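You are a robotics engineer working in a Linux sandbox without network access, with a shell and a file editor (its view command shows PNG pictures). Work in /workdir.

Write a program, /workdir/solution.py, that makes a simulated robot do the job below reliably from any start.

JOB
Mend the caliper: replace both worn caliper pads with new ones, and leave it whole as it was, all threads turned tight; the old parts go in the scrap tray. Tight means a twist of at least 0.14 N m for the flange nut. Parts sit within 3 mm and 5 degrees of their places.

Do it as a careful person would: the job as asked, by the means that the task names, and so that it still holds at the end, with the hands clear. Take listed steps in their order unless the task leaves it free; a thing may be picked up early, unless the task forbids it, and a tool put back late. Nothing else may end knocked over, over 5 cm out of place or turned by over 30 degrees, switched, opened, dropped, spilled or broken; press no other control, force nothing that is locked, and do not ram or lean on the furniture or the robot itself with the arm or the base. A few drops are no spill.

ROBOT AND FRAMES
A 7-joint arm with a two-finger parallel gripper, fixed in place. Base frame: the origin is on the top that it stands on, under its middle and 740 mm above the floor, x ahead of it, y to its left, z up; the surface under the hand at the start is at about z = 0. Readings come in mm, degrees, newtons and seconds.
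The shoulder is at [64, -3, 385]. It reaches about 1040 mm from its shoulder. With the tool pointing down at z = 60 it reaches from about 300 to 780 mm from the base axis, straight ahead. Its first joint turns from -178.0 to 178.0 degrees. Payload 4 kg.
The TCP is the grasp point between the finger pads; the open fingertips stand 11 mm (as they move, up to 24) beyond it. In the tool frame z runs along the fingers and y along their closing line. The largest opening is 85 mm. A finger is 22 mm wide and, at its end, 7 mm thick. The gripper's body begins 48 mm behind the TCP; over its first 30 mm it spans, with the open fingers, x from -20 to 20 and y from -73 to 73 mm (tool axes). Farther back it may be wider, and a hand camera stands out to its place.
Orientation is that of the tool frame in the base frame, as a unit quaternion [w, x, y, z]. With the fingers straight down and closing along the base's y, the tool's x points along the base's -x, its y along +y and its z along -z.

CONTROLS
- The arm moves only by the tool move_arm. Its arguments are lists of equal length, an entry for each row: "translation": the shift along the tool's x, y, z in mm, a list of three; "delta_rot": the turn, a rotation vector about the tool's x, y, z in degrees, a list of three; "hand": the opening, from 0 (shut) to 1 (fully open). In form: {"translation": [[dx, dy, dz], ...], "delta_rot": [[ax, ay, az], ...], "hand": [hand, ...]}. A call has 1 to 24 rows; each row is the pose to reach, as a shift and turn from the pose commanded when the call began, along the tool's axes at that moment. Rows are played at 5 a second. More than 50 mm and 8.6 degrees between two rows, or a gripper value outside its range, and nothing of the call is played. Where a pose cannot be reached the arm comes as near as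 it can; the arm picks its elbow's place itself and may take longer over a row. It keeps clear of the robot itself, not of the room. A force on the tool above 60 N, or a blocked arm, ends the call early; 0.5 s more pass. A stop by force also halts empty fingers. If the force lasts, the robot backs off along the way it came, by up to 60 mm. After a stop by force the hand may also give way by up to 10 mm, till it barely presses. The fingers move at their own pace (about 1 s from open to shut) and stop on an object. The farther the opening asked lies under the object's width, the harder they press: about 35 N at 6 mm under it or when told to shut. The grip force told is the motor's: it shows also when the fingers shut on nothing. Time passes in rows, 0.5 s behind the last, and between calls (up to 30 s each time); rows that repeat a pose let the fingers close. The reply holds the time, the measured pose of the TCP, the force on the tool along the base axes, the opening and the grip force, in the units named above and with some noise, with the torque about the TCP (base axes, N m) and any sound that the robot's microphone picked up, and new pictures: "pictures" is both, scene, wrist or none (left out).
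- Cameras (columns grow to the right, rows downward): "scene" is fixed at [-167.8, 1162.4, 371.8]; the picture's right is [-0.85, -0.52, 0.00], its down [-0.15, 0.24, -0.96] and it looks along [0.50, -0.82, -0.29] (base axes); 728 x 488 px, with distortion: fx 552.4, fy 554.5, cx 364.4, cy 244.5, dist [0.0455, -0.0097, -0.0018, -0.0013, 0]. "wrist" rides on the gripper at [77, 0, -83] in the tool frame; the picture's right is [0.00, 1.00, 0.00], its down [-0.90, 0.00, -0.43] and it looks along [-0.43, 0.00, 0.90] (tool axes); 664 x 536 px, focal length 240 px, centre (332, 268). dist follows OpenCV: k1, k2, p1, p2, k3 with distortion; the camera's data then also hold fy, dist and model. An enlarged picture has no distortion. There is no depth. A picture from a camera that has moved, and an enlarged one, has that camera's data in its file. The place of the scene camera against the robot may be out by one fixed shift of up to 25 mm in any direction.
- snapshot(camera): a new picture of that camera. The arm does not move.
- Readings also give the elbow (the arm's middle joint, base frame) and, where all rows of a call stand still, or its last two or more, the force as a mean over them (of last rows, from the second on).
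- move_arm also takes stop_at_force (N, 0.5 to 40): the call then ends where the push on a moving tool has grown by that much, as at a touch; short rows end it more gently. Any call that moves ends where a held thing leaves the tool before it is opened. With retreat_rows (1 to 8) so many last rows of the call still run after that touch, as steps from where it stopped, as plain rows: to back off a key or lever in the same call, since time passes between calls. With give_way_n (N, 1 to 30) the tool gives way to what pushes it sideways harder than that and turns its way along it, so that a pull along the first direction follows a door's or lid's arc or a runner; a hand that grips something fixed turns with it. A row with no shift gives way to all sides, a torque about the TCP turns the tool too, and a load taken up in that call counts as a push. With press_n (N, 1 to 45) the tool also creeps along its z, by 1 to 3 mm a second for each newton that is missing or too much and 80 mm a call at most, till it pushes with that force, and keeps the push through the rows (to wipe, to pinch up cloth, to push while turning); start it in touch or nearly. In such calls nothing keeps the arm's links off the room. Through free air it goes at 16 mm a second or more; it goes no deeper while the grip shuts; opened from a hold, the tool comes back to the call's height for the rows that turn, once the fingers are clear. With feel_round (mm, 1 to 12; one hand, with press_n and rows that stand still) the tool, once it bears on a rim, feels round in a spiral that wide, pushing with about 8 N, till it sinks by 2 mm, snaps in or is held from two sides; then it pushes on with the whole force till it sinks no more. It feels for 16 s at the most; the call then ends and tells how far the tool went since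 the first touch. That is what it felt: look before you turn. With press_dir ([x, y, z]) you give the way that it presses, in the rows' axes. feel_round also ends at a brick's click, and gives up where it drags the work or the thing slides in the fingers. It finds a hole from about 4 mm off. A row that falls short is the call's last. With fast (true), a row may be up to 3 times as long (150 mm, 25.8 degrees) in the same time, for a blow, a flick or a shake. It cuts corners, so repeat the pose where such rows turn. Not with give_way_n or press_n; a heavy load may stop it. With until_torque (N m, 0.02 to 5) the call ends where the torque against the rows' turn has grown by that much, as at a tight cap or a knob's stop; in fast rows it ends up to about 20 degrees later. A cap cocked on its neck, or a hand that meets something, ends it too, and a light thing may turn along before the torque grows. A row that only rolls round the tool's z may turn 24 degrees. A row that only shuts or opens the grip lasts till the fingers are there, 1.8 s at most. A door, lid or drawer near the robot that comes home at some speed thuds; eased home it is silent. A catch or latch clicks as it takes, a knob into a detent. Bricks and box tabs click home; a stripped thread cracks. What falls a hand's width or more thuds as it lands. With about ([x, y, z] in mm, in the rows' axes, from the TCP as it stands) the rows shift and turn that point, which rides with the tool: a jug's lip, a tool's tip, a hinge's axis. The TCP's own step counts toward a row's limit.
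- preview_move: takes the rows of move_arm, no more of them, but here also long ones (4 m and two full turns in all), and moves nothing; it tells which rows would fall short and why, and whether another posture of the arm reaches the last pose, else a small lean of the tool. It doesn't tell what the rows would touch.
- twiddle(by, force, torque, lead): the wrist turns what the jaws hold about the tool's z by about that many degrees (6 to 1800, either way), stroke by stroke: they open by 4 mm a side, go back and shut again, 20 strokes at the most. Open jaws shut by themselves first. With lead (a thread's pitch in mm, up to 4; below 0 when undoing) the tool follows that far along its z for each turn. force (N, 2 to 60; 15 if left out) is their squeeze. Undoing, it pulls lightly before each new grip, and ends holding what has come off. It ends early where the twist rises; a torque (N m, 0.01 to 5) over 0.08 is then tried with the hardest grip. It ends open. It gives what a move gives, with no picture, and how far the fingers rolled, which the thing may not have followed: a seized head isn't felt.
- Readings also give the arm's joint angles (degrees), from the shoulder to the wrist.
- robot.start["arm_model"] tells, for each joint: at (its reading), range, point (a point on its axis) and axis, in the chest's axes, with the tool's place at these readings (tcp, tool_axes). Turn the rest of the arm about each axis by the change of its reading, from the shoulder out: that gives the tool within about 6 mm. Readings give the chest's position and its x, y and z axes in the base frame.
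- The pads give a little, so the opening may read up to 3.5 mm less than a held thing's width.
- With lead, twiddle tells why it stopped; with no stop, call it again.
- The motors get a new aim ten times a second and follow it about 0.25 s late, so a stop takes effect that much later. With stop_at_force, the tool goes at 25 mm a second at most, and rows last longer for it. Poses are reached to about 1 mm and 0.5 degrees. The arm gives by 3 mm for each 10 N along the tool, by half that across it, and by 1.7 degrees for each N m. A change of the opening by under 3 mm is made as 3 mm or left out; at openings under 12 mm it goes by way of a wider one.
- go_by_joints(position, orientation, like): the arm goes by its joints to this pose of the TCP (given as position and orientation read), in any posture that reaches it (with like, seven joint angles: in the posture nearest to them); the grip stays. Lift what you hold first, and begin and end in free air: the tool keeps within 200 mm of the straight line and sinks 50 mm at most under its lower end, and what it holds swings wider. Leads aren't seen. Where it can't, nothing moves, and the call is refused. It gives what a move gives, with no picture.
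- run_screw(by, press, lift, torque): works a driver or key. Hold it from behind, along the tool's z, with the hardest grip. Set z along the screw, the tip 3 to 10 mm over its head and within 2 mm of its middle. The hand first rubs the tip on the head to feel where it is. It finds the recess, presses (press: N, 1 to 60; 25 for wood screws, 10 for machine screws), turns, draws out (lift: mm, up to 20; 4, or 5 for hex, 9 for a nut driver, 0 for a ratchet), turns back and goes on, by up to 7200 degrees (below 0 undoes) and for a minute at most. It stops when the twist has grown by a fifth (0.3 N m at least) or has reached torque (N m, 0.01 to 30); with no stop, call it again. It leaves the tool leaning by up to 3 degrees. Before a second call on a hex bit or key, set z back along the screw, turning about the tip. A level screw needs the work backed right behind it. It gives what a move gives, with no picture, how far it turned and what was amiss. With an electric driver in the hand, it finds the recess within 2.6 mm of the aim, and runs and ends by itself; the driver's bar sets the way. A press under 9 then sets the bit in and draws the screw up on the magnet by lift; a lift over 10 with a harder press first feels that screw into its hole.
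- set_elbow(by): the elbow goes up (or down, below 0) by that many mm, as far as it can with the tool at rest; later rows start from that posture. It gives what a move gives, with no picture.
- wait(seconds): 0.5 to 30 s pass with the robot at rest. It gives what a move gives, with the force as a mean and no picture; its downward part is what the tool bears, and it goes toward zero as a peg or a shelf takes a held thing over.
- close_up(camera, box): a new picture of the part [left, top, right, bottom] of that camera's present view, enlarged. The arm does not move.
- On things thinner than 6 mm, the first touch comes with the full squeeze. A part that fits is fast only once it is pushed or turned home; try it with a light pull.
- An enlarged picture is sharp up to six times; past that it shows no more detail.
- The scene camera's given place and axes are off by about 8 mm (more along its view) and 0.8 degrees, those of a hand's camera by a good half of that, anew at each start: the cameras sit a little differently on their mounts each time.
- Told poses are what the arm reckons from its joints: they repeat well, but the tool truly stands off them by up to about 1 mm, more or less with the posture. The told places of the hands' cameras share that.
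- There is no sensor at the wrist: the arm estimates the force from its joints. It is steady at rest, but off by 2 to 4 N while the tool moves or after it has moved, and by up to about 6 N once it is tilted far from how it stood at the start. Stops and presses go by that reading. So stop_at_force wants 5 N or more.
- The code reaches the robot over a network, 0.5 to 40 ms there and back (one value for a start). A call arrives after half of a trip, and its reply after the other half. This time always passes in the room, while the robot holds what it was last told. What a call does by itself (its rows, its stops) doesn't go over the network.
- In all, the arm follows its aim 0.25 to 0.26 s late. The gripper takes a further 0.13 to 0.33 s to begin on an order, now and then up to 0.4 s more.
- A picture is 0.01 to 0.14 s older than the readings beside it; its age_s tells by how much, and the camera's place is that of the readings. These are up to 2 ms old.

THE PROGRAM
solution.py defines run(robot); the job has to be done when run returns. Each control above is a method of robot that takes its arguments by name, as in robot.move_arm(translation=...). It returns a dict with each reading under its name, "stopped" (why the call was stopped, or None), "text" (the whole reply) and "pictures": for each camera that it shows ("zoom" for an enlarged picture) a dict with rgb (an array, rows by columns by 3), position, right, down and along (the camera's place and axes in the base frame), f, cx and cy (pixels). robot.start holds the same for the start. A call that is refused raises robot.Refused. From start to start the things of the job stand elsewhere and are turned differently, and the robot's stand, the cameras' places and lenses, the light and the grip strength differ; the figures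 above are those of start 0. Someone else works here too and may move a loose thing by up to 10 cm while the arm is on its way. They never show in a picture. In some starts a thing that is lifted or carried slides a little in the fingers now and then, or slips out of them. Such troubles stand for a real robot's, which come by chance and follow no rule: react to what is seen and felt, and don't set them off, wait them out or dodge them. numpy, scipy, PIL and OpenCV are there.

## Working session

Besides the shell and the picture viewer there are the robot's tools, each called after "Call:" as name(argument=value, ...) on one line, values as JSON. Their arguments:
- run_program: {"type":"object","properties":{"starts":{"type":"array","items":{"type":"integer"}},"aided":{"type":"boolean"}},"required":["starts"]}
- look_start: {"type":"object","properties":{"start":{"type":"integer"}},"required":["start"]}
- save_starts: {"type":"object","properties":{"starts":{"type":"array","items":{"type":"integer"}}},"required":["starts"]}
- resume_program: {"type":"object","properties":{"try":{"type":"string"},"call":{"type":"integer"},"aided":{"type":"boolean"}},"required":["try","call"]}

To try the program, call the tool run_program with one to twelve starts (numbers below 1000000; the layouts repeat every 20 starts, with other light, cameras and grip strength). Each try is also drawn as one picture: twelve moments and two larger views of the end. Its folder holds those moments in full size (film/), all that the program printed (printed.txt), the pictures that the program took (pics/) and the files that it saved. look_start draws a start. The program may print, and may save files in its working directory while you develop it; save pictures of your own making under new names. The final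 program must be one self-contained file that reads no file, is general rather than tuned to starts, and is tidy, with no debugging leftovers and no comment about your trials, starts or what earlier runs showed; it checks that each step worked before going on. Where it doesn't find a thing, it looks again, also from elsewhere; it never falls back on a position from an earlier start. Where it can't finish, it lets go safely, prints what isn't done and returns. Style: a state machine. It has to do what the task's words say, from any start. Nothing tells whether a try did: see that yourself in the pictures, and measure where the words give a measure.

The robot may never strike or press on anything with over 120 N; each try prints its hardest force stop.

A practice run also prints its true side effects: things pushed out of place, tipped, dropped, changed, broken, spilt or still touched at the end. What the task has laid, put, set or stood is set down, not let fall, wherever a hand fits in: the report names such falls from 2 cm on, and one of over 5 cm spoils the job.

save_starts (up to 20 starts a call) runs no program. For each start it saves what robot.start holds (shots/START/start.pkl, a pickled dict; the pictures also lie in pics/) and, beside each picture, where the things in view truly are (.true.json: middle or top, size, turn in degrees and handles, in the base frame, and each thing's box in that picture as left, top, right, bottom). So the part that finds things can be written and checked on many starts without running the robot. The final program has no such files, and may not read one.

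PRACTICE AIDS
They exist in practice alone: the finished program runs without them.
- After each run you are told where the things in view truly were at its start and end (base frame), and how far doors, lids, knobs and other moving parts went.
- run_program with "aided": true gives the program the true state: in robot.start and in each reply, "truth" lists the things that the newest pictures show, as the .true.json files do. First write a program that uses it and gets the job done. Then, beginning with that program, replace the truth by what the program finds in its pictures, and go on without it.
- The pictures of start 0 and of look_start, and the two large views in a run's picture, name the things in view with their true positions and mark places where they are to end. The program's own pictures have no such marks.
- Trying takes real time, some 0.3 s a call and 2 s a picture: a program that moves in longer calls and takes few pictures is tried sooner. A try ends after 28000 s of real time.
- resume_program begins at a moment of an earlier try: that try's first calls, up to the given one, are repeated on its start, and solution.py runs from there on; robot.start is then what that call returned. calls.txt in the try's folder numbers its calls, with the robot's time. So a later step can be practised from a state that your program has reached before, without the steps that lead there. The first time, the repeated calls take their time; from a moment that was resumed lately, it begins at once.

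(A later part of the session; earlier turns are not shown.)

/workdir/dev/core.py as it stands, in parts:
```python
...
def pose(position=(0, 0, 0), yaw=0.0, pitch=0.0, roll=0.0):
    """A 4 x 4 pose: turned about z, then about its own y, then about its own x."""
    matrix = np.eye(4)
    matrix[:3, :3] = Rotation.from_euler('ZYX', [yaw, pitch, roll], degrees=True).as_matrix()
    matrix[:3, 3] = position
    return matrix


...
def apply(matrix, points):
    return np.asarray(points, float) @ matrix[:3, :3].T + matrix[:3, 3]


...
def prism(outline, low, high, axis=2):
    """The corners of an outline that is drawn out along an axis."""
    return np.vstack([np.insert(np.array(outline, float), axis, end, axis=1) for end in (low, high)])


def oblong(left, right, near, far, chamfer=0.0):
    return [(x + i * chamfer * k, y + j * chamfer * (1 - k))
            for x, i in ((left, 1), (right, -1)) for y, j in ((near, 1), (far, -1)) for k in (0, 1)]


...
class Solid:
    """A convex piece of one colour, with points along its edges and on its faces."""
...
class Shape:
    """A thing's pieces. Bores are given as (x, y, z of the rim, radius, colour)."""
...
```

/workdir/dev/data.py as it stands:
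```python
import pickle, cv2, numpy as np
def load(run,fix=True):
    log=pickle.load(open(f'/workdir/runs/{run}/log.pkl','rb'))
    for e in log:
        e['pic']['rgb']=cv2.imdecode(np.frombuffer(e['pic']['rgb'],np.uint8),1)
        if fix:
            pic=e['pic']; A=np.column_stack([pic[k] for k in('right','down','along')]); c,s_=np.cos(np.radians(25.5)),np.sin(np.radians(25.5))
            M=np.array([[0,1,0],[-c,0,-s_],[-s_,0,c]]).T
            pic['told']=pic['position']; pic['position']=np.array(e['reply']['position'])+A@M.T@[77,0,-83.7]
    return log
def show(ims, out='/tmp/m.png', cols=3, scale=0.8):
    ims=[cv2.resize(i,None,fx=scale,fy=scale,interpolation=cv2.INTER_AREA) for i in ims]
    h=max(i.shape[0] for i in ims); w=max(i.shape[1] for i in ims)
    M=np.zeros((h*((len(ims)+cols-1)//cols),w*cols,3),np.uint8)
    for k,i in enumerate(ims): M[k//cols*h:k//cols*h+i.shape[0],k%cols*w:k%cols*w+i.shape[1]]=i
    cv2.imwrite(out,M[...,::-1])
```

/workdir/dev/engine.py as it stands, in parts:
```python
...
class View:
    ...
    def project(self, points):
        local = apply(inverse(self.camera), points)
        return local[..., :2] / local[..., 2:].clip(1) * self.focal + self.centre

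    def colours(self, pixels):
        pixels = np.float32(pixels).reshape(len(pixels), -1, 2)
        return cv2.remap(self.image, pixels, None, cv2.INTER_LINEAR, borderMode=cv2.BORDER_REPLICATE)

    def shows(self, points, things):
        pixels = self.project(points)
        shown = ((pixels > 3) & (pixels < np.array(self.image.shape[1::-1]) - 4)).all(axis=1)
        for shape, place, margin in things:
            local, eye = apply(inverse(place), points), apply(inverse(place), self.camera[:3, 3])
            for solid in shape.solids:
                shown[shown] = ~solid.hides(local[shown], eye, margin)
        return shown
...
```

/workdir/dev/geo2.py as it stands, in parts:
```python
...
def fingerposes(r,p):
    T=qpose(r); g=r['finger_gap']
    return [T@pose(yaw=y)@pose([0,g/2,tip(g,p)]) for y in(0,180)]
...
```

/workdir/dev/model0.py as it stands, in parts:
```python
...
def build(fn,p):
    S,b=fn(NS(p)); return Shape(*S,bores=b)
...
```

```bash
cd /workdir/dev; cat > col2.py <<'EOF'
from geo2 import *
p,state=pickle.load(open('geo.pkl','rb'))
p.update(pad_t=2.5)
cal,ret,nu,wo,pd,fi=[build(f,p) for f in(caliper,retainer,nut,worn,pad,finger)]
def faces(v,sh,pl,others=(),colour=None):
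    P=apply(pl,sh.faces[:,0]); N=sh.faces[:,1]@pl[:3,:3].T; S=v.camera[:3,3]-P; S/=np.linalg.norm(S,axis=1,keepdims=True)
    k=(N*S).sum(1)>0.2
    if colour: k&=sh.face_colours==colour
    k[k]=v.shows(P[k],[(sh,pl,-.05)]+[(s,q,1.) for s,q in others if s is not sh])
    return v.colours(v.project(P[k]))[:,0] if k.any() else np.zeros((0,3))
def chroma(c): c=c+8; return np.stack([np.log(c[...,0]/c[...,1]),np.log(c[...,2]/c[...,1])],-1)
allc={}
for s in range(1,9):
    L=load(f'009_start{s}'); C=state[s]['C']; m=state[s]['mount']; out={}
    im=L[0]['pic']['rgb'].astype(float); grip=im[500:530,270:390].reshape(-1,3).mean(0)
    out['grip']=im[500:530,270:390].reshape(-1,3)
    blk=Shape(Solid(prism(oblong(-13,13,0,30),-80,1),'x'))
    for e in L:
        v=View(e['pic'],m); tag=e['tag']; H=[(blk,f) for f in fingerposes(e['reply'],p)]
        def add(n,c): out[n]=np.vstack([out.get(n,np.zeros((0,3))),c])
        def plane(x0,x1,y0,y1,z):
            P=apply(C,np.stack(np.meshgrid(np.arange(x0,x1,3.),np.arange(y0,y1,3.),[z]),-1).reshape(-1,3)); k=v.shows(P,[(a,b,1) for a,b in H+[(cal,C)]]); return v.colours(v.project(P[k]))[:,0] if k.any() else np.zeros((0,3))
        if tag=='cal':
            it=[(cal,C),(ret,C),(nu,C@pose([0,70,87])),(nu,C@pose([0,-70,87])),(wo,C@pose([-20.5,0,28])),(wo,C@pose([20.5,0,28]))]+H
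            add('grey',faces(v,cal,C,it,'grey')); add('blue',faces(v,cal,C,it,'blue')); add('yellow',faces(v,ret,C,it))
            add('rust',faces(v,*it[4],it)); add('rust',faces(v,*it[5],it)); add('nut',faces(v,*it[2],it)); add('wood',plane(75,150,-150,140,0))
        if tag=='worn_in': add('rust',faces(v,wo,C@pose([20.5,0,28]),[(cal,C),(pd,C@pose([-20.5,0,28]))]+H))
        if tag=='tray' and 'red' not in out: add('red',plane(-70,70,180,320,4))
        if tag=='new_rack' and 'green' not in out:
            for x in(-45,30): add('green',faces(v,pd,C@pose([x,-230,0]),H,'green')); add('lining',faces(v,pd,C@pose([x,-230,0]),H,'grey'))
    w=chroma(grip); print(s,'grip',grip.round(),w.round(2),'grey',np.median(out['grey'],0).round(),np.median(chroma(out['grey']),0).round(2))
    white=grip/grip.mean(); w2=np.median(out['grey']/out['grey'].mean(1,keepdims=True),0)
    print('    ',' '.join(f"{k}:{np.median(chroma(c/w2),0)[0]:+.2f},{np.median(chroma(c/w2),0)[1]:+.2f}" for k,c in out.items() if len(c)))
    for k,c in out.items(): allc.setdefault(k,[]).append(c/w2)
img=np.full((700,800,3),255,np.uint8); cols=dict(grey=(120,120,120),blue=(0,0,255),yellow=(220,200,0),rust=(255,100,0),nut=(0,200,200),wood=(130,80,30),red=(255,0,0),green=(0,160,0),lining=(200,0,200),grip=(0,0,0))
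for u in np.arange(-1,1.3,.25): cv2.line(img,(int(300+u*350),0),(int(300+u*350),699),(220,220,220),1+(u==0)); cv2.line(img,(0,int(200-u*350)),(799,int(200-u*350)),(220,220,220),1+(u==0))
cv2.line(img,(0,int(200+1.25*350)),(799,int(200+1.25*350)),(220,220,220),1)
rng=np.random.default_rng(0)
for k,c in allc.items():
    c=np.vstack([x[rng.integers(0,len(x),400)] for x in c if len(x)]); uv=chroma(c)
    print(k,'luma',np.percentile(c.mean(1),[2,50,98]).round(),'u',np.percentile(uv[:,0],[5,25,50,75,95]).round(2),'v',np.percentile(uv[:,1],[5,25,50,75,95]).round(2))
    if k!='grip':
        for u,v in uv: cv2.circle(img,(int(300+u*350),int(200-v*350)),1,cols[k],-1)
show([img],cols=1,scale=1)
EOF
python3 col2.py
```

```text
1 grip [59. 55. 48.] [ 0.07 -0.11] grey [91. 85. 74.] [ 0.06 -0.11]
     grip:+0.01,-0.00 grey:-0.00,+0.00 blue:-0.03,+0.05 yellow:+0.12,-0.67 rust:+0.22,-0.21 nut:-0.03,+0.02 wood:+0.11,-0.19 red:+0.45,-0.03 green:-0.26,-0.33 lining:-0.01,+0.01
2 grip [61. 57. 52.] [ 0.06 -0.07] grey [100.  95.  87.] [ 0.06 -0.08]
     grip:+0.01,+0.01 grey:+0.00,+0.00 blue:-0.04,+0.06 yellow:+0.12,-0.75 rust:+0.21,-0.21 nut:-0.03,+0.02 wood:+0.11,-0.19 red:+0.48,-0.03
3 grip [48. 45. 44.] [ 0.06 -0.  ] grey [113. 105. 100.] [ 0.07 -0.05]
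     grip:-0.01,+0.04 grey:+0.00,+0.00 blue:-0.04,+0.05 yellow:+0.06,-0.57 rust:+0.21,-0.21 nut:-0.04,+0.02 wood:+0.09,-0.19 red:+0.43,-0.01 green:-0.24,-0.29 lining:-0.01,+0.00
4 grip [59. 56. 50.] [ 0.05 -0.09] grey [112. 106.  96.] [ 0.04 -0.09]
     grip:+0.01,-0.00 grey:+0.00,-0.00 blue:-0.04,+0.06 yellow:+0.07,-0.57 rust:+0.22,-0.21 nut:-0.03,+0.03 wood:+0.10,-0.19 red:+0.42,-0.02
5 grip [52. 54. 54.] [-0.02  0.01] grey [76. 77. 75.] [-0.01 -0.02]
     grip:-0.00,+0.04 grey:+0.00,+0.00 blue:-0.05,+0.06 yellow:+0.15,-0.68 rust:+0.22,-0.20 nut:-0.03,+0.02 wood:+0.11,-0.19 red:+0.44,-0.02 green:-0.24,-0.28 lining:-0.00,-0.01
6 grip [59. 55. 54.] [ 0.07 -0.01] grey [102.  95.  93.] [ 0.06 -0.02]
     grip:+0.00,+0.01 grey:-0.00,+0.00 blue:-0.04,+0.07 yellow:+0.09,-0.64 rust:+0.22,-0.21 nut:-0.03,+0.01 wood:+0.11,-0.19 red:+0.43,-0.00 green:-0.26,-0.29 lining:-0.01,+0.01
7 grip [72. 67. 65.] [ 0.06 -0.03] grey [89. 87. 85.] [ 0.03 -0.01]
     grip:+0.04,-0.02 grey:+0.00,-0.00 blue:-0.04,+0.06 yellow:+0.14,-0.66 rust:+0.22,-0.21 nut:-0.01,+0.00 wood:+0.11,-0.19 red:+0.43,-0.02 green:-0.22,-0.30 lining:-0.00,+0.00
8 grip [58. 55. 56.] [0.04 0.01] grey [110. 104. 101.] [ 0.05 -0.02]
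     grip:-0.01,+0.04 grey:-0.00,-0.00 blue:-0.05,+0.07 yellow:+0.11,-0.66 rust:+0.22,-0.21 nut:-0.03,+0.03 wood:+0.11,-0.20 red:+0.42,-0.01 green:-0.28,-0.29 lining:-0.00,+0.00
grip luma [36. 56. 71.] u [-0.03 -0.01  0.01  0.02  0.04] v [-0.03 -0.01  0.01  0.03  0.06]
grey luma [ 11.  91. 145.] u [-0.02 -0.01  0.    0.01  0.06] v [-0.05 -0.01 -0.    0.01  0.02]
blue luma [  2.  67. 123.] u [-0.16 -0.1  -0.04  0.02  0.23] v [-0.09  0.01  0.06  0.13  0.19]
yellow luma [116. 169. 203.] u [0.03 0.08 0.11 0.14 0.15] v [-0.78 -0.71 -0.65 -0.59 -0.47]
rust luma [ 15.  70. 158.] u [0.02 0.18 0.22 0.25 0.29] v [-0.28 -0.24 -0.21 -0.16  0.03]
nut luma [100. 145. 211.] u [-0.05 -0.04 -0.03  0.01  0.05] v [-0.14 -0.05  0.02  0.04  0.05]
wood luma [ 68. 100. 146.] u [0.09 0.1  0.11 0.11 0.12] v [-0.22 -0.2  -0.19 -0.18 -0.15]
red luma [ 53.  88. 111.] u [0.28 0.38 0.44 0.48 0.53] v [-0.04 -0.03 -0.02 -0.01  0.01]
green luma [ 34.  64. 119.] u [-0.4  -0.3  -0.25 -0.17  0.17] v [-0.35 -0.31 -0.29 -0.27 -0.18]
lining luma [ 61. 117. 158.] u [-0.28 -0.01 -0.01  0.    0.01] v [-0.14 -0.01  0.    0.01  0.02]
```

View /tmp/m.png

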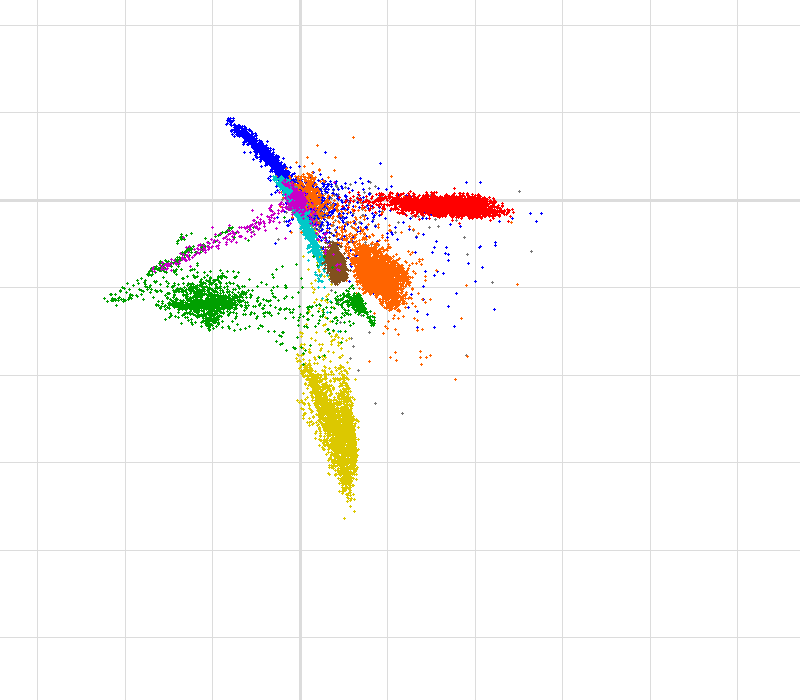

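```bash
mkdir -p /workdir/src; cd /workdir/src; cat > a_vision.py <<'EOF'
"""Mends the brake caliper: nuts off, retainer off, worn pads to the scrap tray, new pads in, all back and tight.

Things are found by their colour and then measured by fitting their shapes to the edges in the hand camera's
pictures. Lengths are in mm and angles in degrees. A pose is a 4 x 4 matrix in the base frame. The hand's frame is
the tool's turned over: its fingers point along -z and close along y, and the camera rides on its -x side.
"""
from enum import Enum
from functools import lru_cache

import cv2
import numpy as np
from numpy.linalg import inv, norm
from scipy.spatial import ConvexHull
from scipy.spatial.transform import Rotation


class Trouble(Exception):
    """A step did not work out."""


# ---------------------------------------------------------------------------------------------------------- poses

def pose(position=(0, 0, 0), yaw=0.0, pitch=0.0, roll=0.0):
    """Turned about z, then about its own y, then about its own x."""
    matrix = np.eye(4)
    matrix[:3, :3] = Rotation.from_euler('ZYX', [yaw, pitch, roll], degrees=True).as_matrix()
    matrix[:3, 3] = position
    return matrix


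def nudge(twist):
    """The pose of a shift and a small turn, given as a rotation vector."""
    matrix = pose(twist[:3])
    matrix[:3, :3] = Rotation.from_rotvec(twist[3:], degrees=True).as_matrix()
    return matrix


def apply(matrix, points):
    return np.asarray(points, float) @ matrix[:3, :3].T + matrix[:3, 3]


def raised(place, height):
    return pose((0, 0, height)) @ place


def yaw_of(place):
    return np.degrees(np.arctan2(place[1, 0], place[0, 0]))


def lean(place, other=np.eye(4)):
    """The angle between the z axes of two poses."""
    return np.degrees(np.arccos(np.clip(place[:3, 2] @ other[:3, 2], -1, 1)))


def apart(place, other):
    return norm(place[:3, 3] - other[:3, 3])


def wrap(angle, period=360):
    return (angle + period / 2) % period - period / 2


# --------------------------------------------------------------------------------------------------------- shapes

def prism(outline, low, high, axis=2):
    """The corners of an outline that is drawn out along an axis."""
    return np.vstack([np.insert(np.array(outline, float), axis, end, axis=1) for end in (low, high)])


def oblong(left, right, near, far, chamfer=0.0):
    return [(x + i * chamfer * k, y + j * chamfer * (1 - k))
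            for x, i in ((left, 1), (right, -1)) for y, j in ((near, 1), (far, -1)) for k in (0, 1)]


def polygon(radius, sides=24, centre=(0, 0)):
    angles = np.arange(sides) * 2 * np.pi / sides
    return np.column_stack([np.cos(angles), np.sin(angles)]) * radius + centre


class Solid:
    """A convex piece with points along its edges and on its faces. One without a colour is only in the way."""

    def __init__(self, corners, colour=None, spacing=2.0):
        self.corners, self.colour = np.array(corners, float), colour
        hull = ConvexHull(self.corners)
        self.planes = np.unique(hull.equations.round(6), axis=0)
        normals, scatter = hull.equations[:, :3], np.random.default_rng(0)
        edges, faces = [], []
        for i, triangle in enumerate(self.corners[hull.simplices]):
            for k, j in enumerate(hull.neighbors[i]):
                if j > i and normals[i] @ normals[j] < 0.9999:
                    a, b = np.delete(triangle, k, axis=0)
                    count = int(np.ceil(norm(b - a) / spacing))
                    edges += [[a + (b - a) * (n + 0.5) / count, (b - a) / norm(b - a), normals[i], normals[j]]
                              for n in range(count)]
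            area = norm(np.cross(triangle[1] - triangle[0], triangle[2] - triangle[0])) / 2
            shares = scatter.dirichlet([1, 1, 1], int(area / (1.5 * spacing) ** 2 + scatter.random()))
            faces += [[point, normals[i]] for point in shares @ triangle]
        self.edges, self.faces = np.reshape(edges, (-1, 4, 3)), np.reshape(faces, (-1, 2, 3))

    def distance(self, points):
        """Roughly how far outside the points are."""
        return (points @ self.planes[:, :3].T + self.planes[:, 3]).max(axis=1)

    def hides(self, points, eye, margin):
        """Which of the points lie behind this piece, as seen from the eye."""
        height = points @ self.planes[:, :3].T + self.planes[:, 3] - margin
        rate = (eye - points) @ self.planes[:, :3].T
        crossing = -height / np.where(np.abs(rate) < 1e-9, 1e-9, rate)
        enter = np.where(rate <= -1e-9, crossing, 0).max(axis=1).clip(0)
        leave = np.where(rate > -1e-9, crossing, 1).min(axis=1).clip(None, 1)
        return enter < leave


class Shape:
    """The pieces of a thing. A bore through the first piece is given by its rim: (x, y, z, radius)."""

    def __init__(self, *solids, bores=()):
        self.solids = solids
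        self.corners = np.vstack([solid.corners for solid in solids])
        self.skin = np.vstack([points[:, 0] for solid in solids for points in (solid.edges, solid.faces)])
        self.middle = (self.corners.min(axis=0) + self.corners.max(axis=0)) / 2
        self.edges, self.edge_colours = self._outer('edges', bores)
        self.faces, self.face_colours = self._outer('faces', bores)
        for x, y, z, radius in bores:
            rim = [[(x + radius * c, y + radius * s, z), (-s, c, 0), (0, 0, 1), (-c, -s, 0)] for c, s in polygon(1)]
            self.edges = np.vstack([self.edges, rim])
            self.edge_colours = np.append(self.edge_colours, [solids[0].colour] * len(rim))

    def _outer(self, kind, bores):
        """The edge or face points that no other piece covers, with their colours."""
        kept, colours = [], []
        for solid in self.solids:
            samples = getattr(solid, kind)
            keep = np.full(len(samples), solid.colour is not None)
            for other in self.solids:
                if other is not solid:
                    keep &= other.distance(samples[:, 0]) > 0.05
            for x, y, _, radius in bores:
                keep &= norm(samples[:, 0, :2] - (x, y), axis=1) > radius + 0.5
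            kept.append(samples[keep])
            colours += [solid.colour] * keep.sum()
        return np.vstack(kept), np.array(colours)

    def distance(self, points):
        return np.min([solid.distance(points) for solid in self.solids], axis=0)


# The caliper's frame lies on the board under its middle: y along the studs, x toward the bleed nipple.
BOARD_TOP = 12.0
STUD_Y, THREAD_TRAVEL, THREAD_PITCH = 70.0, 9.0, 1.5
SLOT_X, SLOT_Z, RETAINER_Z, NUT_Z = 20.4, 28.0, 79.0, 87.0
NUT_FLATS, RETAINER_WIDTH, TAB_WIDTH, PAD_THICKNESS = 17.0, 22.0, 28.0, 5.0


def caliper_shape():
    solids = [Solid(prism(oblong(-59.8, 59.8, -99.8, 99.8), 0, 9.3), 'blue', 3),
              Solid(prism(oblong(-5.8, 5.8, -46.7, 46.7), 30, 69.4), 'grey'),
              Solid(prism(polygon(5, 6, (32, -42)), 70, 93))]
    for s in (-1, 1):
        wall = [(23.2, 9), (23.2, 69.6), (24.8, 74), (38.1, 74), (44, 65.8), (44, 9)]
        end = [(57.5, 9), (57.5, 73.9), (80, 73.9), (86, 65.8), (86, 9)]
        stud = (0, s * STUD_Y)
        solids += [Solid(prism(np.multiply(wall, (s, 1)), -56.6, 56.6, axis=1), 'grey', 3),
                   Solid(prism(np.multiply(end, (s, 1)), -35.6, 35.6, axis=0), 'grey', 3),
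                   Solid(prism(oblong(-16.7, 16.7, s * 49.4, s * 55.8), 30, 73.5), 'grey'),
                   Solid(prism(polygon(10.1, 24, stud), 70, RETAINER_Z), 'grey'),
                   Solid([*prism(polygon(4.9, 16, stud), 75, 101), *prism(polygon(4.1, 16, stud), 76, 101.8)], 'grey')]
        solids += [Solid(prism(polygon(23, 12, (y, 44)), s * 40, s * 58, axis=0), spacing=6) for y in (-26, 26)]
    return Shape(*solids)


def pad_shape(colour, lining):
    """The frame lies in the middle of the backing's lower edge, with the lining toward +x."""
    return Shape(Solid(prism(oblong(-55, 55, 0, 44, 3.9), -2.5, 2.5, axis=0), colour),
                 Solid(prism(oblong(-14, 14, 35, 66, 3), -2.5, 2.5, axis=0), colour),
                 Solid(prism(oblong(-48, 48, 1, 43, 3), 0, 2.5 + lining, axis=0), 'grey'))


def tray_shape():
    """The frame lies under the tray's middle."""
    walls = [oblong(s * 82, s * 85, -82, 82) for s in (-1, 1)] + [oblong(-77, 77, s * 87, s * 90) for s in (-1, 1)]
    return Shape(Solid(prism(oblong(-84, 84, -89, 89, 6), 0, 4), 'red', 5),
                 *[Solid(prism(wall, 1, 30), 'red', 5) for wall in walls])


CALIPER, TRAY = caliper_shape(), tray_shape()
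NEW_PAD, WORN_PAD = pad_shape('green', 11), pad_shape('rust', 3)
RETAINER = Shape(Solid(prism(oblong(-11.1, 11.1, -83, 83, 5.1), 1, 8), 'yellow'),
                 Solid(prism(oblong(-13, 13, -42, 42), -6, -1), spacing=6),
                 bores=[(0, s * STUD_Y, 8, 5.2) for s in (-1, 1)])
NUT = Shape(Solid(prism(polygon(9.9, 6), 0.5, 11), 'steel', 1.2), Solid(prism(polygon(11.1), 0, 1.4), 'steel', 1.5),
            bores=[(0, 0, 11, 5.0)])
FINGER = Shape(*[Solid(prism(oblong(-11, 11, 0, 37, 2.5), low, high, axis=1), 'grey', 1)
                 for low, high in ((0, 1.45), (1.6, 6.7))])


def tip_depth(gap):
    """How far the fingertips stand beyond the TCP; they swing on links."""
    return np.sqrt(57.15 ** 2 - (gap / 2 - 5.8) ** 2) - 32.85


@lru_cache(maxsize=None)
def hand_shape(gap):
    """The room that the fingers, their links, the body and the camera take up."""
    side, tip = gap / 2, -tip_depth(gap)
    solids = [Solid(prism(oblong(-38, 38, -42, 42, 14), 55, 220), spacing=8),
              Solid(prism(oblong(-20, 20, -20, 20), 48, 60), spacing=8)]
    for s in (-1, 1):
        finger = [(side + 3, tip + 8), (side + 13, tip + 8), (side + 26, tip + 36), (side + 3, tip + 40)]
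        links = [(side + 2, tip + 30), (side + 20, tip + 28), (55 + side / 2, 45), (55 + side / 2, 75), (4, 62)]
        solids += [Solid(prism(oblong(-11, 11, s * side, s * (side + 7)), tip, tip + 37), spacing=3),
                   Solid(prism(np.multiply(finger, (s, 1)), -9, 9, axis=0), spacing=4),
                   Solid(prism(np.multiply(links, (s, 1)), -20, 20, axis=0), spacing=6)]
    return Shape(*solids)


CAMERA_HOUSING = Shape(Solid(prism(oblong(-105, -35, -25, 25), 70, 125), spacing=8))


# ------------------------------------------------------------------------------------------------------- pictures

# Each colour is a stretch in the plane of log(red / green) and log(blue / green): its two ends and its breadth.
COLOURS = {
    'grey': ((-0.03, 0.04), (0.01, -0.03), 0.06),
    'steel': ((-0.05, 0.06), (0.02, -0.06), 0.06),
    'blue': ((-0.06, 0.08), (-0.25, 0.30), 0.06),
    'wood': ((0.09, -0.15), (0.12, -0.23), 0.05),
    'rust': ((0.20, -0.17), (0.30, -0.28), 0.055),
    'red': ((0.33, -0.02), (0.80, -0.03), 0.10),
    'green': ((-0.20, -0.27), (-0.60, -0.30), 0.13),
    'yellow': ((0.04, -0.48), (0.18, -1.20), 0.13),
}


def likeness(rgb, colour):
    """How well white-balanced pixels match a colour, from 0 to 1."""
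    first, last, breadth = (np.array(entry) for entry in COLOURS[colour])
    tint = np.log((rgb[..., ::2] + 8) / (rgb[..., 1:2] + 8)) - first
    share = (tint @ (last - first) / norm(last - first) ** 2).clip(0, 1)
    return 1 / (1 + (norm(tint - share[..., None] * (last - first), axis=-1) / breadth) ** 4)


def likenesses(rgb, colours):
    match = np.zeros(rgb.shape[:-1])
    for colour in set(colours):
        match[colours == colour] = likeness(rgb[colours == colour], colour)
    return match


def camera_pose(picture):
    camera = pose(picture['position'])
    axes = np.column_stack([picture[axis] for axis in ('right', 'down', 'along')])
    camera[:3, :3] = Rotation.from_matrix(axes).as_matrix()
    return camera


class View:
    """A picture with its camera. Things in it are given as pairs of a shape and a pose."""

    def __init__(self, picture, camera, white, hand=None, gap=None):
        self.image = cv2.GaussianBlur(picture['rgb'].astype(np.float32), (0, 0), 0.7) / np.float32(white)
        self.focal, self.centre = picture['f'], np.array([picture['cx'], picture['cy']]) - 0.5
        self.camera, self.hand, self.gap = camera, hand, gap

    def project(self, points):
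        local = apply(inv(self.camera), points)
        return local[..., :2] / local[..., 2:].clip(1) * self.focal + self.centre

    def on_level(self, pixels, height):
        """Where the rays through these pixels meet a level plane."""
        rays = np.insert((pixels - self.centre) / self.focal, 2, 1, axis=-1) @ self.camera[:3, :3].T
        return self.camera[:3, 3] + rays * (height - self.camera[2, 3]) / rays[..., 2:].clip(None, -0.02)

    def sample(self, pixels):
        grid = np.float32(pixels).reshape(len(pixels), -1, 2)
        found = cv2.remap(self.image, grid, None, cv2.INTER_LINEAR, borderMode=cv2.BORDER_REPLICATE)
        return found.reshape(pixels.shape[:-1] + (3,))

    def shows(self, points, others=(), own=None):
        """Which points are in the picture, and not behind the hand, other things or the thing they belong to."""
        pixels = self.project(points)
        shown = ((pixels > 3) & (pixels < np.array(self.image.shape[1::-1]) - 4)).all(axis=1)
        screens = [(*thing, 0.3) for thing in others] + ([(*own, -0.05)] if own else [])
        if self.hand is not None and not (own and own[0] is FINGER):
            screens.append((hand_shape(round(self.gap)), self.hand, -0.4))
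        for shape, place, margin in screens:
            local, eye = apply(inv(place), points), apply(inv(place), self.camera[:3, 3])
            for solid in shape.solids:
                shown[shown] = ~solid.hides(local[shown], eye, margin)
        return shown

    def faces(self, shape, place, others=()):
        """The points of a thing's faces that can be seen, with the colours that they should have."""
        points, normals = apply(place, shape.faces[:, 0]), shape.faces[:, 1] @ place[:3, :3].T
        sight = self.camera[:3, 3] - points
        keep = (normals * sight).sum(axis=1) > 0.15 * norm(sight, axis=1)
        keep[keep] = self.shows(points[keep], others, (shape, place))
        return points[keep], shape.face_colours[keep]

    def blobs(self, colour):
        """The pixels of each patch of a colour."""
        mask = np.uint8(likeness(self.image, colour) > 0.5)
        count, labels = cv2.connectedComponents(cv2.dilate(mask, np.ones((3, 3), np.uint8)))
        rows, columns = np.nonzero(mask)
        pixels, owners = np.column_stack([columns, rows]), labels[rows, columns]
        return [pixels[owners == label] for label in np.flatnonzero(np.bincount(owners, minlength=count) >= 20)]


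def footprint(points):
    """The middle, length, width and yaw (with y along it) of the smallest level oblong round some points."""
    middle, (a, b), angle = cv2.minAreaRect(np.float32(points[:, :2]))
    return np.array(middle), max(a, b), min(a, b), angle + (90 if a > b else 0)


# -------------------------------------------------------------------------------------------------------- fitting

class Trace:
    """The edges of a picture that lie within reach of the visible edges of a shape."""

    def __init__(self, view, shape, place, reach, others=()):
        points = apply(place, shape.edges[:, 0])
        tangent, first, second = (shape.edges[:, 1:] @ place[:3, :3].T).transpose(1, 0, 2)
        sight = view.camera[:3, 3] - points
        sight /= norm(sight, axis=1, keepdims=True)
        facing = np.stack([(first * sight).sum(axis=1), (second * sight).sum(axis=1)])
        outline = facing.min(axis=0) < 0.02
        keep = (facing.max(axis=0) > 0.06) & (outline | ((first * second).sum(axis=1) < 0.85))
        keep &= np.abs((tangent * sight).sum(axis=1)) < 0.95
        keep[keep] = view.shows(points[keep], others, (shape, place))
        across = np.cross(tangent[keep], sight[keep])
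        outward = np.copysign(1, (across * (first + second)[keep]).sum(axis=1, keepdims=True))
        self.points, self.outline = points[keep], outline[keep]
        self.across = across * outward / norm(across, axis=1, keepdims=True)
        self.offsets = self.strengths = self.pixel = np.zeros((0, 1))
        if keep.any():
            self._search(view, shape.edge_colours[keep], reach)

    def _search(self, view, colours, reach):
        """Finds the steps in colour across each edge point, and weighs them by the colours on their two sides."""
        pixels = view.project(self.points)
        stride = (view.project(self.points + 0.1 * self.across) - pixels) / 0.1
        self.pixel = 1 / norm(stride, axis=1, keepdims=True)
        rung, ladder = np.maximum(reach / 10, 0.7 * self.pixel), np.arange(-14, 15)
        rgb = view.sample(pixels[:, None] + (rung * ladder)[..., None] * stride[:, None])
        contrast = norm(rgb[:, 2:] - rgb[:, :-2], axis=2) / (norm(rgb[:, 2:] + rgb[:, :-2], axis=2) / 2 + 60)
        before, here, after = contrast[:, 1:-3], contrast[:, 2:-2], contrast[:, 3:-1]
        peak = (here > before) & (here >= after)
        self.offsets = rung * (ladder[3:-3] + peak * (after - before) / np.maximum(2 * here - before - after, 1e-6) / 2)
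        match = likenesses(rgb, colours)
        inside, outside = match[:, :-6], match[:, 6:]
        gate = np.where(self.outline[:, None], inside * (1 - 0.6 * outside), 0.4 * inside * outside)
        self.strengths = peak * gate * here ** 2 / (here ** 2 + 0.06 ** 2)

    def rates(self, frame):
        """How far each point moves across its edge for a twist that is given in this frame."""
        points, across = apply(inv(frame), self.points), self.across @ frame[:3, :3]
        return np.hstack([across, np.radians(np.cross(points, across))])

    def pull(self, moved, width):
        """Where the picture's edges draw each point once it has moved so far, and how strongly."""
        width = np.maximum(width, 0.7 * self.pixel)
        near = self.strengths * np.exp(-0.5 * ((self.offsets - moved[:, None]) / width) ** 2)
        total = near.sum(axis=1)
        return (near * self.offsets).sum(axis=1) / (total + 1e-9), total / (total + 0.15)


def settle(terms, slack, so_far, reach):
    """The twist that brings traces, each with its rates, onto the edges; slack is how far it is likely to go."""
    stiffness, twist = 1 / np.square(slack), np.zeros(len(slack))
    for width in np.geomspace(reach / 2, reach / 5, 6):
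        matrix, vector = np.diag(stiffness), -stiffness * so_far
        for trace, rates in terms:
            offsets, weights = trace.pull(rates @ twist, width)
            matrix += rates.T @ (rates * weights[:, None])
            vector += rates.T @ (weights * offsets)
        twist = np.linalg.solve(matrix, vector)
    return twist


# How far a thing is likely to be from a guess: along x, y and z, and about them.
LEVEL = (20, 20, 0.05, 0.02, 0.02, 20)
LOOSE = (10, 10, 2, 3, 3, 10)
SEATED = (3, 3, 3, 0.5, 0.5, 1)
CLAMPED = (2, 2, 0.15, 0.02, 0.02, 0.5)
THREADED = (0.05, 0.05, 5, 0.02, 0.02, 30)
GRIPPED = (4, 0.3, 4, 0.4, 8, 0.4)


def fit(shape, place, views, slack, reach, others=(), pivot=None):
    """Moves a shape from a guess onto the edges in the views, about its middle or about a pivot."""
    pivot = pose(apply(place, shape.middle)) if pivot is None else pivot
    so_far = np.zeros(6)
    for stage in [r for r in (16, 8, 4, 4, 2, 2, 1, 1) if r <= reach]:
        traces = [Trace(view, shape, place, stage, others) for view in views]
        twist = settle([(trace, trace.rates(pivot)) for trace in traces], slack, so_far, stage)
        place, pivot = pivot @ nudge(twist) @ inv(pivot) @ place, pivot @ pose(twist[:3])
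        so_far += twist
    return place


def agreement(shape, place, views, others=()):
    """How well the views show a thing at a pose, from 0 to 1: by its edges and by its colours."""
    edges, colours = [], []
    for view in views:
        trace = Trace(view, shape, place, 1, others)
        edges += list(trace.pull(np.zeros(len(trace.points)), 0.5)[1])
        points, wanted = view.faces(shape, place, others)
        if len(points):
            colours += list(likenesses(view.sample(view.project(points)), wanted))
    return np.sum(edges) / max(len(edges), 40) * np.sum(colours) / max(len(colours), 10)


def best_fit(shape, guesses, views, slack, reach, others=(), pivot=None):
    """The best of the fits from several guesses: its agreement and its pose."""
    places = [fit(shape, guess, views, slack, reach, others, pivot) for guess in guesses]
    return max([(agreement(shape, place, views, others), place) for place in places], key=lambda found: found[0])
EOF
cat > /workdir/dev/t1.py <<'EOF'
import sys; sys.path.insert(0,'/workdir/src')
from a_vision import *
from data import *
np.set_printoptions(legacy='1.25',suppress=True,linewidth=200,precision=2)
FLIP=np.diag([-1.,1,-1,1])
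c,s_=np.cos(np.radians(25.5)),np.sin(np.radians(25.5))
NOM=pose([77,0,-83.7]); NOM[:3,:3]=np.array([[0,1,0],[-c,0,-s_],[-s_,0,c]]).T; NOM=FLIP@NOM
GP,GS=pickle.load(open('/workdir/dev/geo.pkl','rb'))
def setup(s):
    L=load(f'009_start{s}'); im=L[0]['pic']['rgb'].astype(float); g=im[500:530,270:390].reshape(-1,3).mean(0); w=g/g.mean()
    def V(e,w): 
        cam=camera_pose(e['pic']); return View(e['pic'],cam@GS[s]['mount'],w,cam@inv(NOM),e['reply']['finger_gap'])
    v=V(L[1],w); P,col=v.faces(CALIPER,GS[s]['C'],[(RETAINER,GS[s]['C']@pose([0,0,79]))]); c=v.sample(v.project(P[col=='grey'])); c=c[c.mean(1)>40]; w=w*np.median(c/c.mean(1,keepdims=True),0)
    for e in L: e['view']=V(e,w)
    return L,GS[s]['C']
def draw(view,items,scale=1,others=()):
    im=np.clip(view.image,0,255).astype(np.uint8).copy(); im=cv2.resize(im,None,fx=scale,fy=scale,interpolation=cv2.INTER_CUBIC)
    for sh,pl in items:
        t=Trace(view,sh,pl,1,[i for i in list(items)+list(others) if i[1] is not pl])
        if len(t.points):
            for q,o in zip(view.project(t.points),t.outline): cv2.circle(im,tuple(np.int32(((q+.5)*scale-.5)*16)),14,(255,0,0) if o else (0,255,255),-1,cv2.LINE_AA,4)
    return im
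def six(M): return np.r_[M[:3,3],Rotation.from_matrix(M[:3,:3]).as_euler('ZYX',degrees=True)].round(1)
if __name__=='__main__':
    L,C=setup(3); ims=[]
    for i in(0,16,30,11,20,6):
        v=L[i]['view']; im=np.clip(v.image,0,255).astype(np.uint8); px=np.stack(np.meshgrid(np.arange(4,660,2),np.arange(4,532,2)),-1).reshape(-1,2)
        P=apply(v.camera,np.insert((px-v.centre)/v.focal,2,1,axis=1)*500); k=~v.shows(P); im[px[k,1],px[k,0]]=(255,0,255); ims.append(im)
    show(ims,cols=3,scale=.8)
EOF
cd /workdir/dev; time python3 t1.py
```

```text
real	0m2.321s
user	0m2.739s
sys	0m0.421s
```

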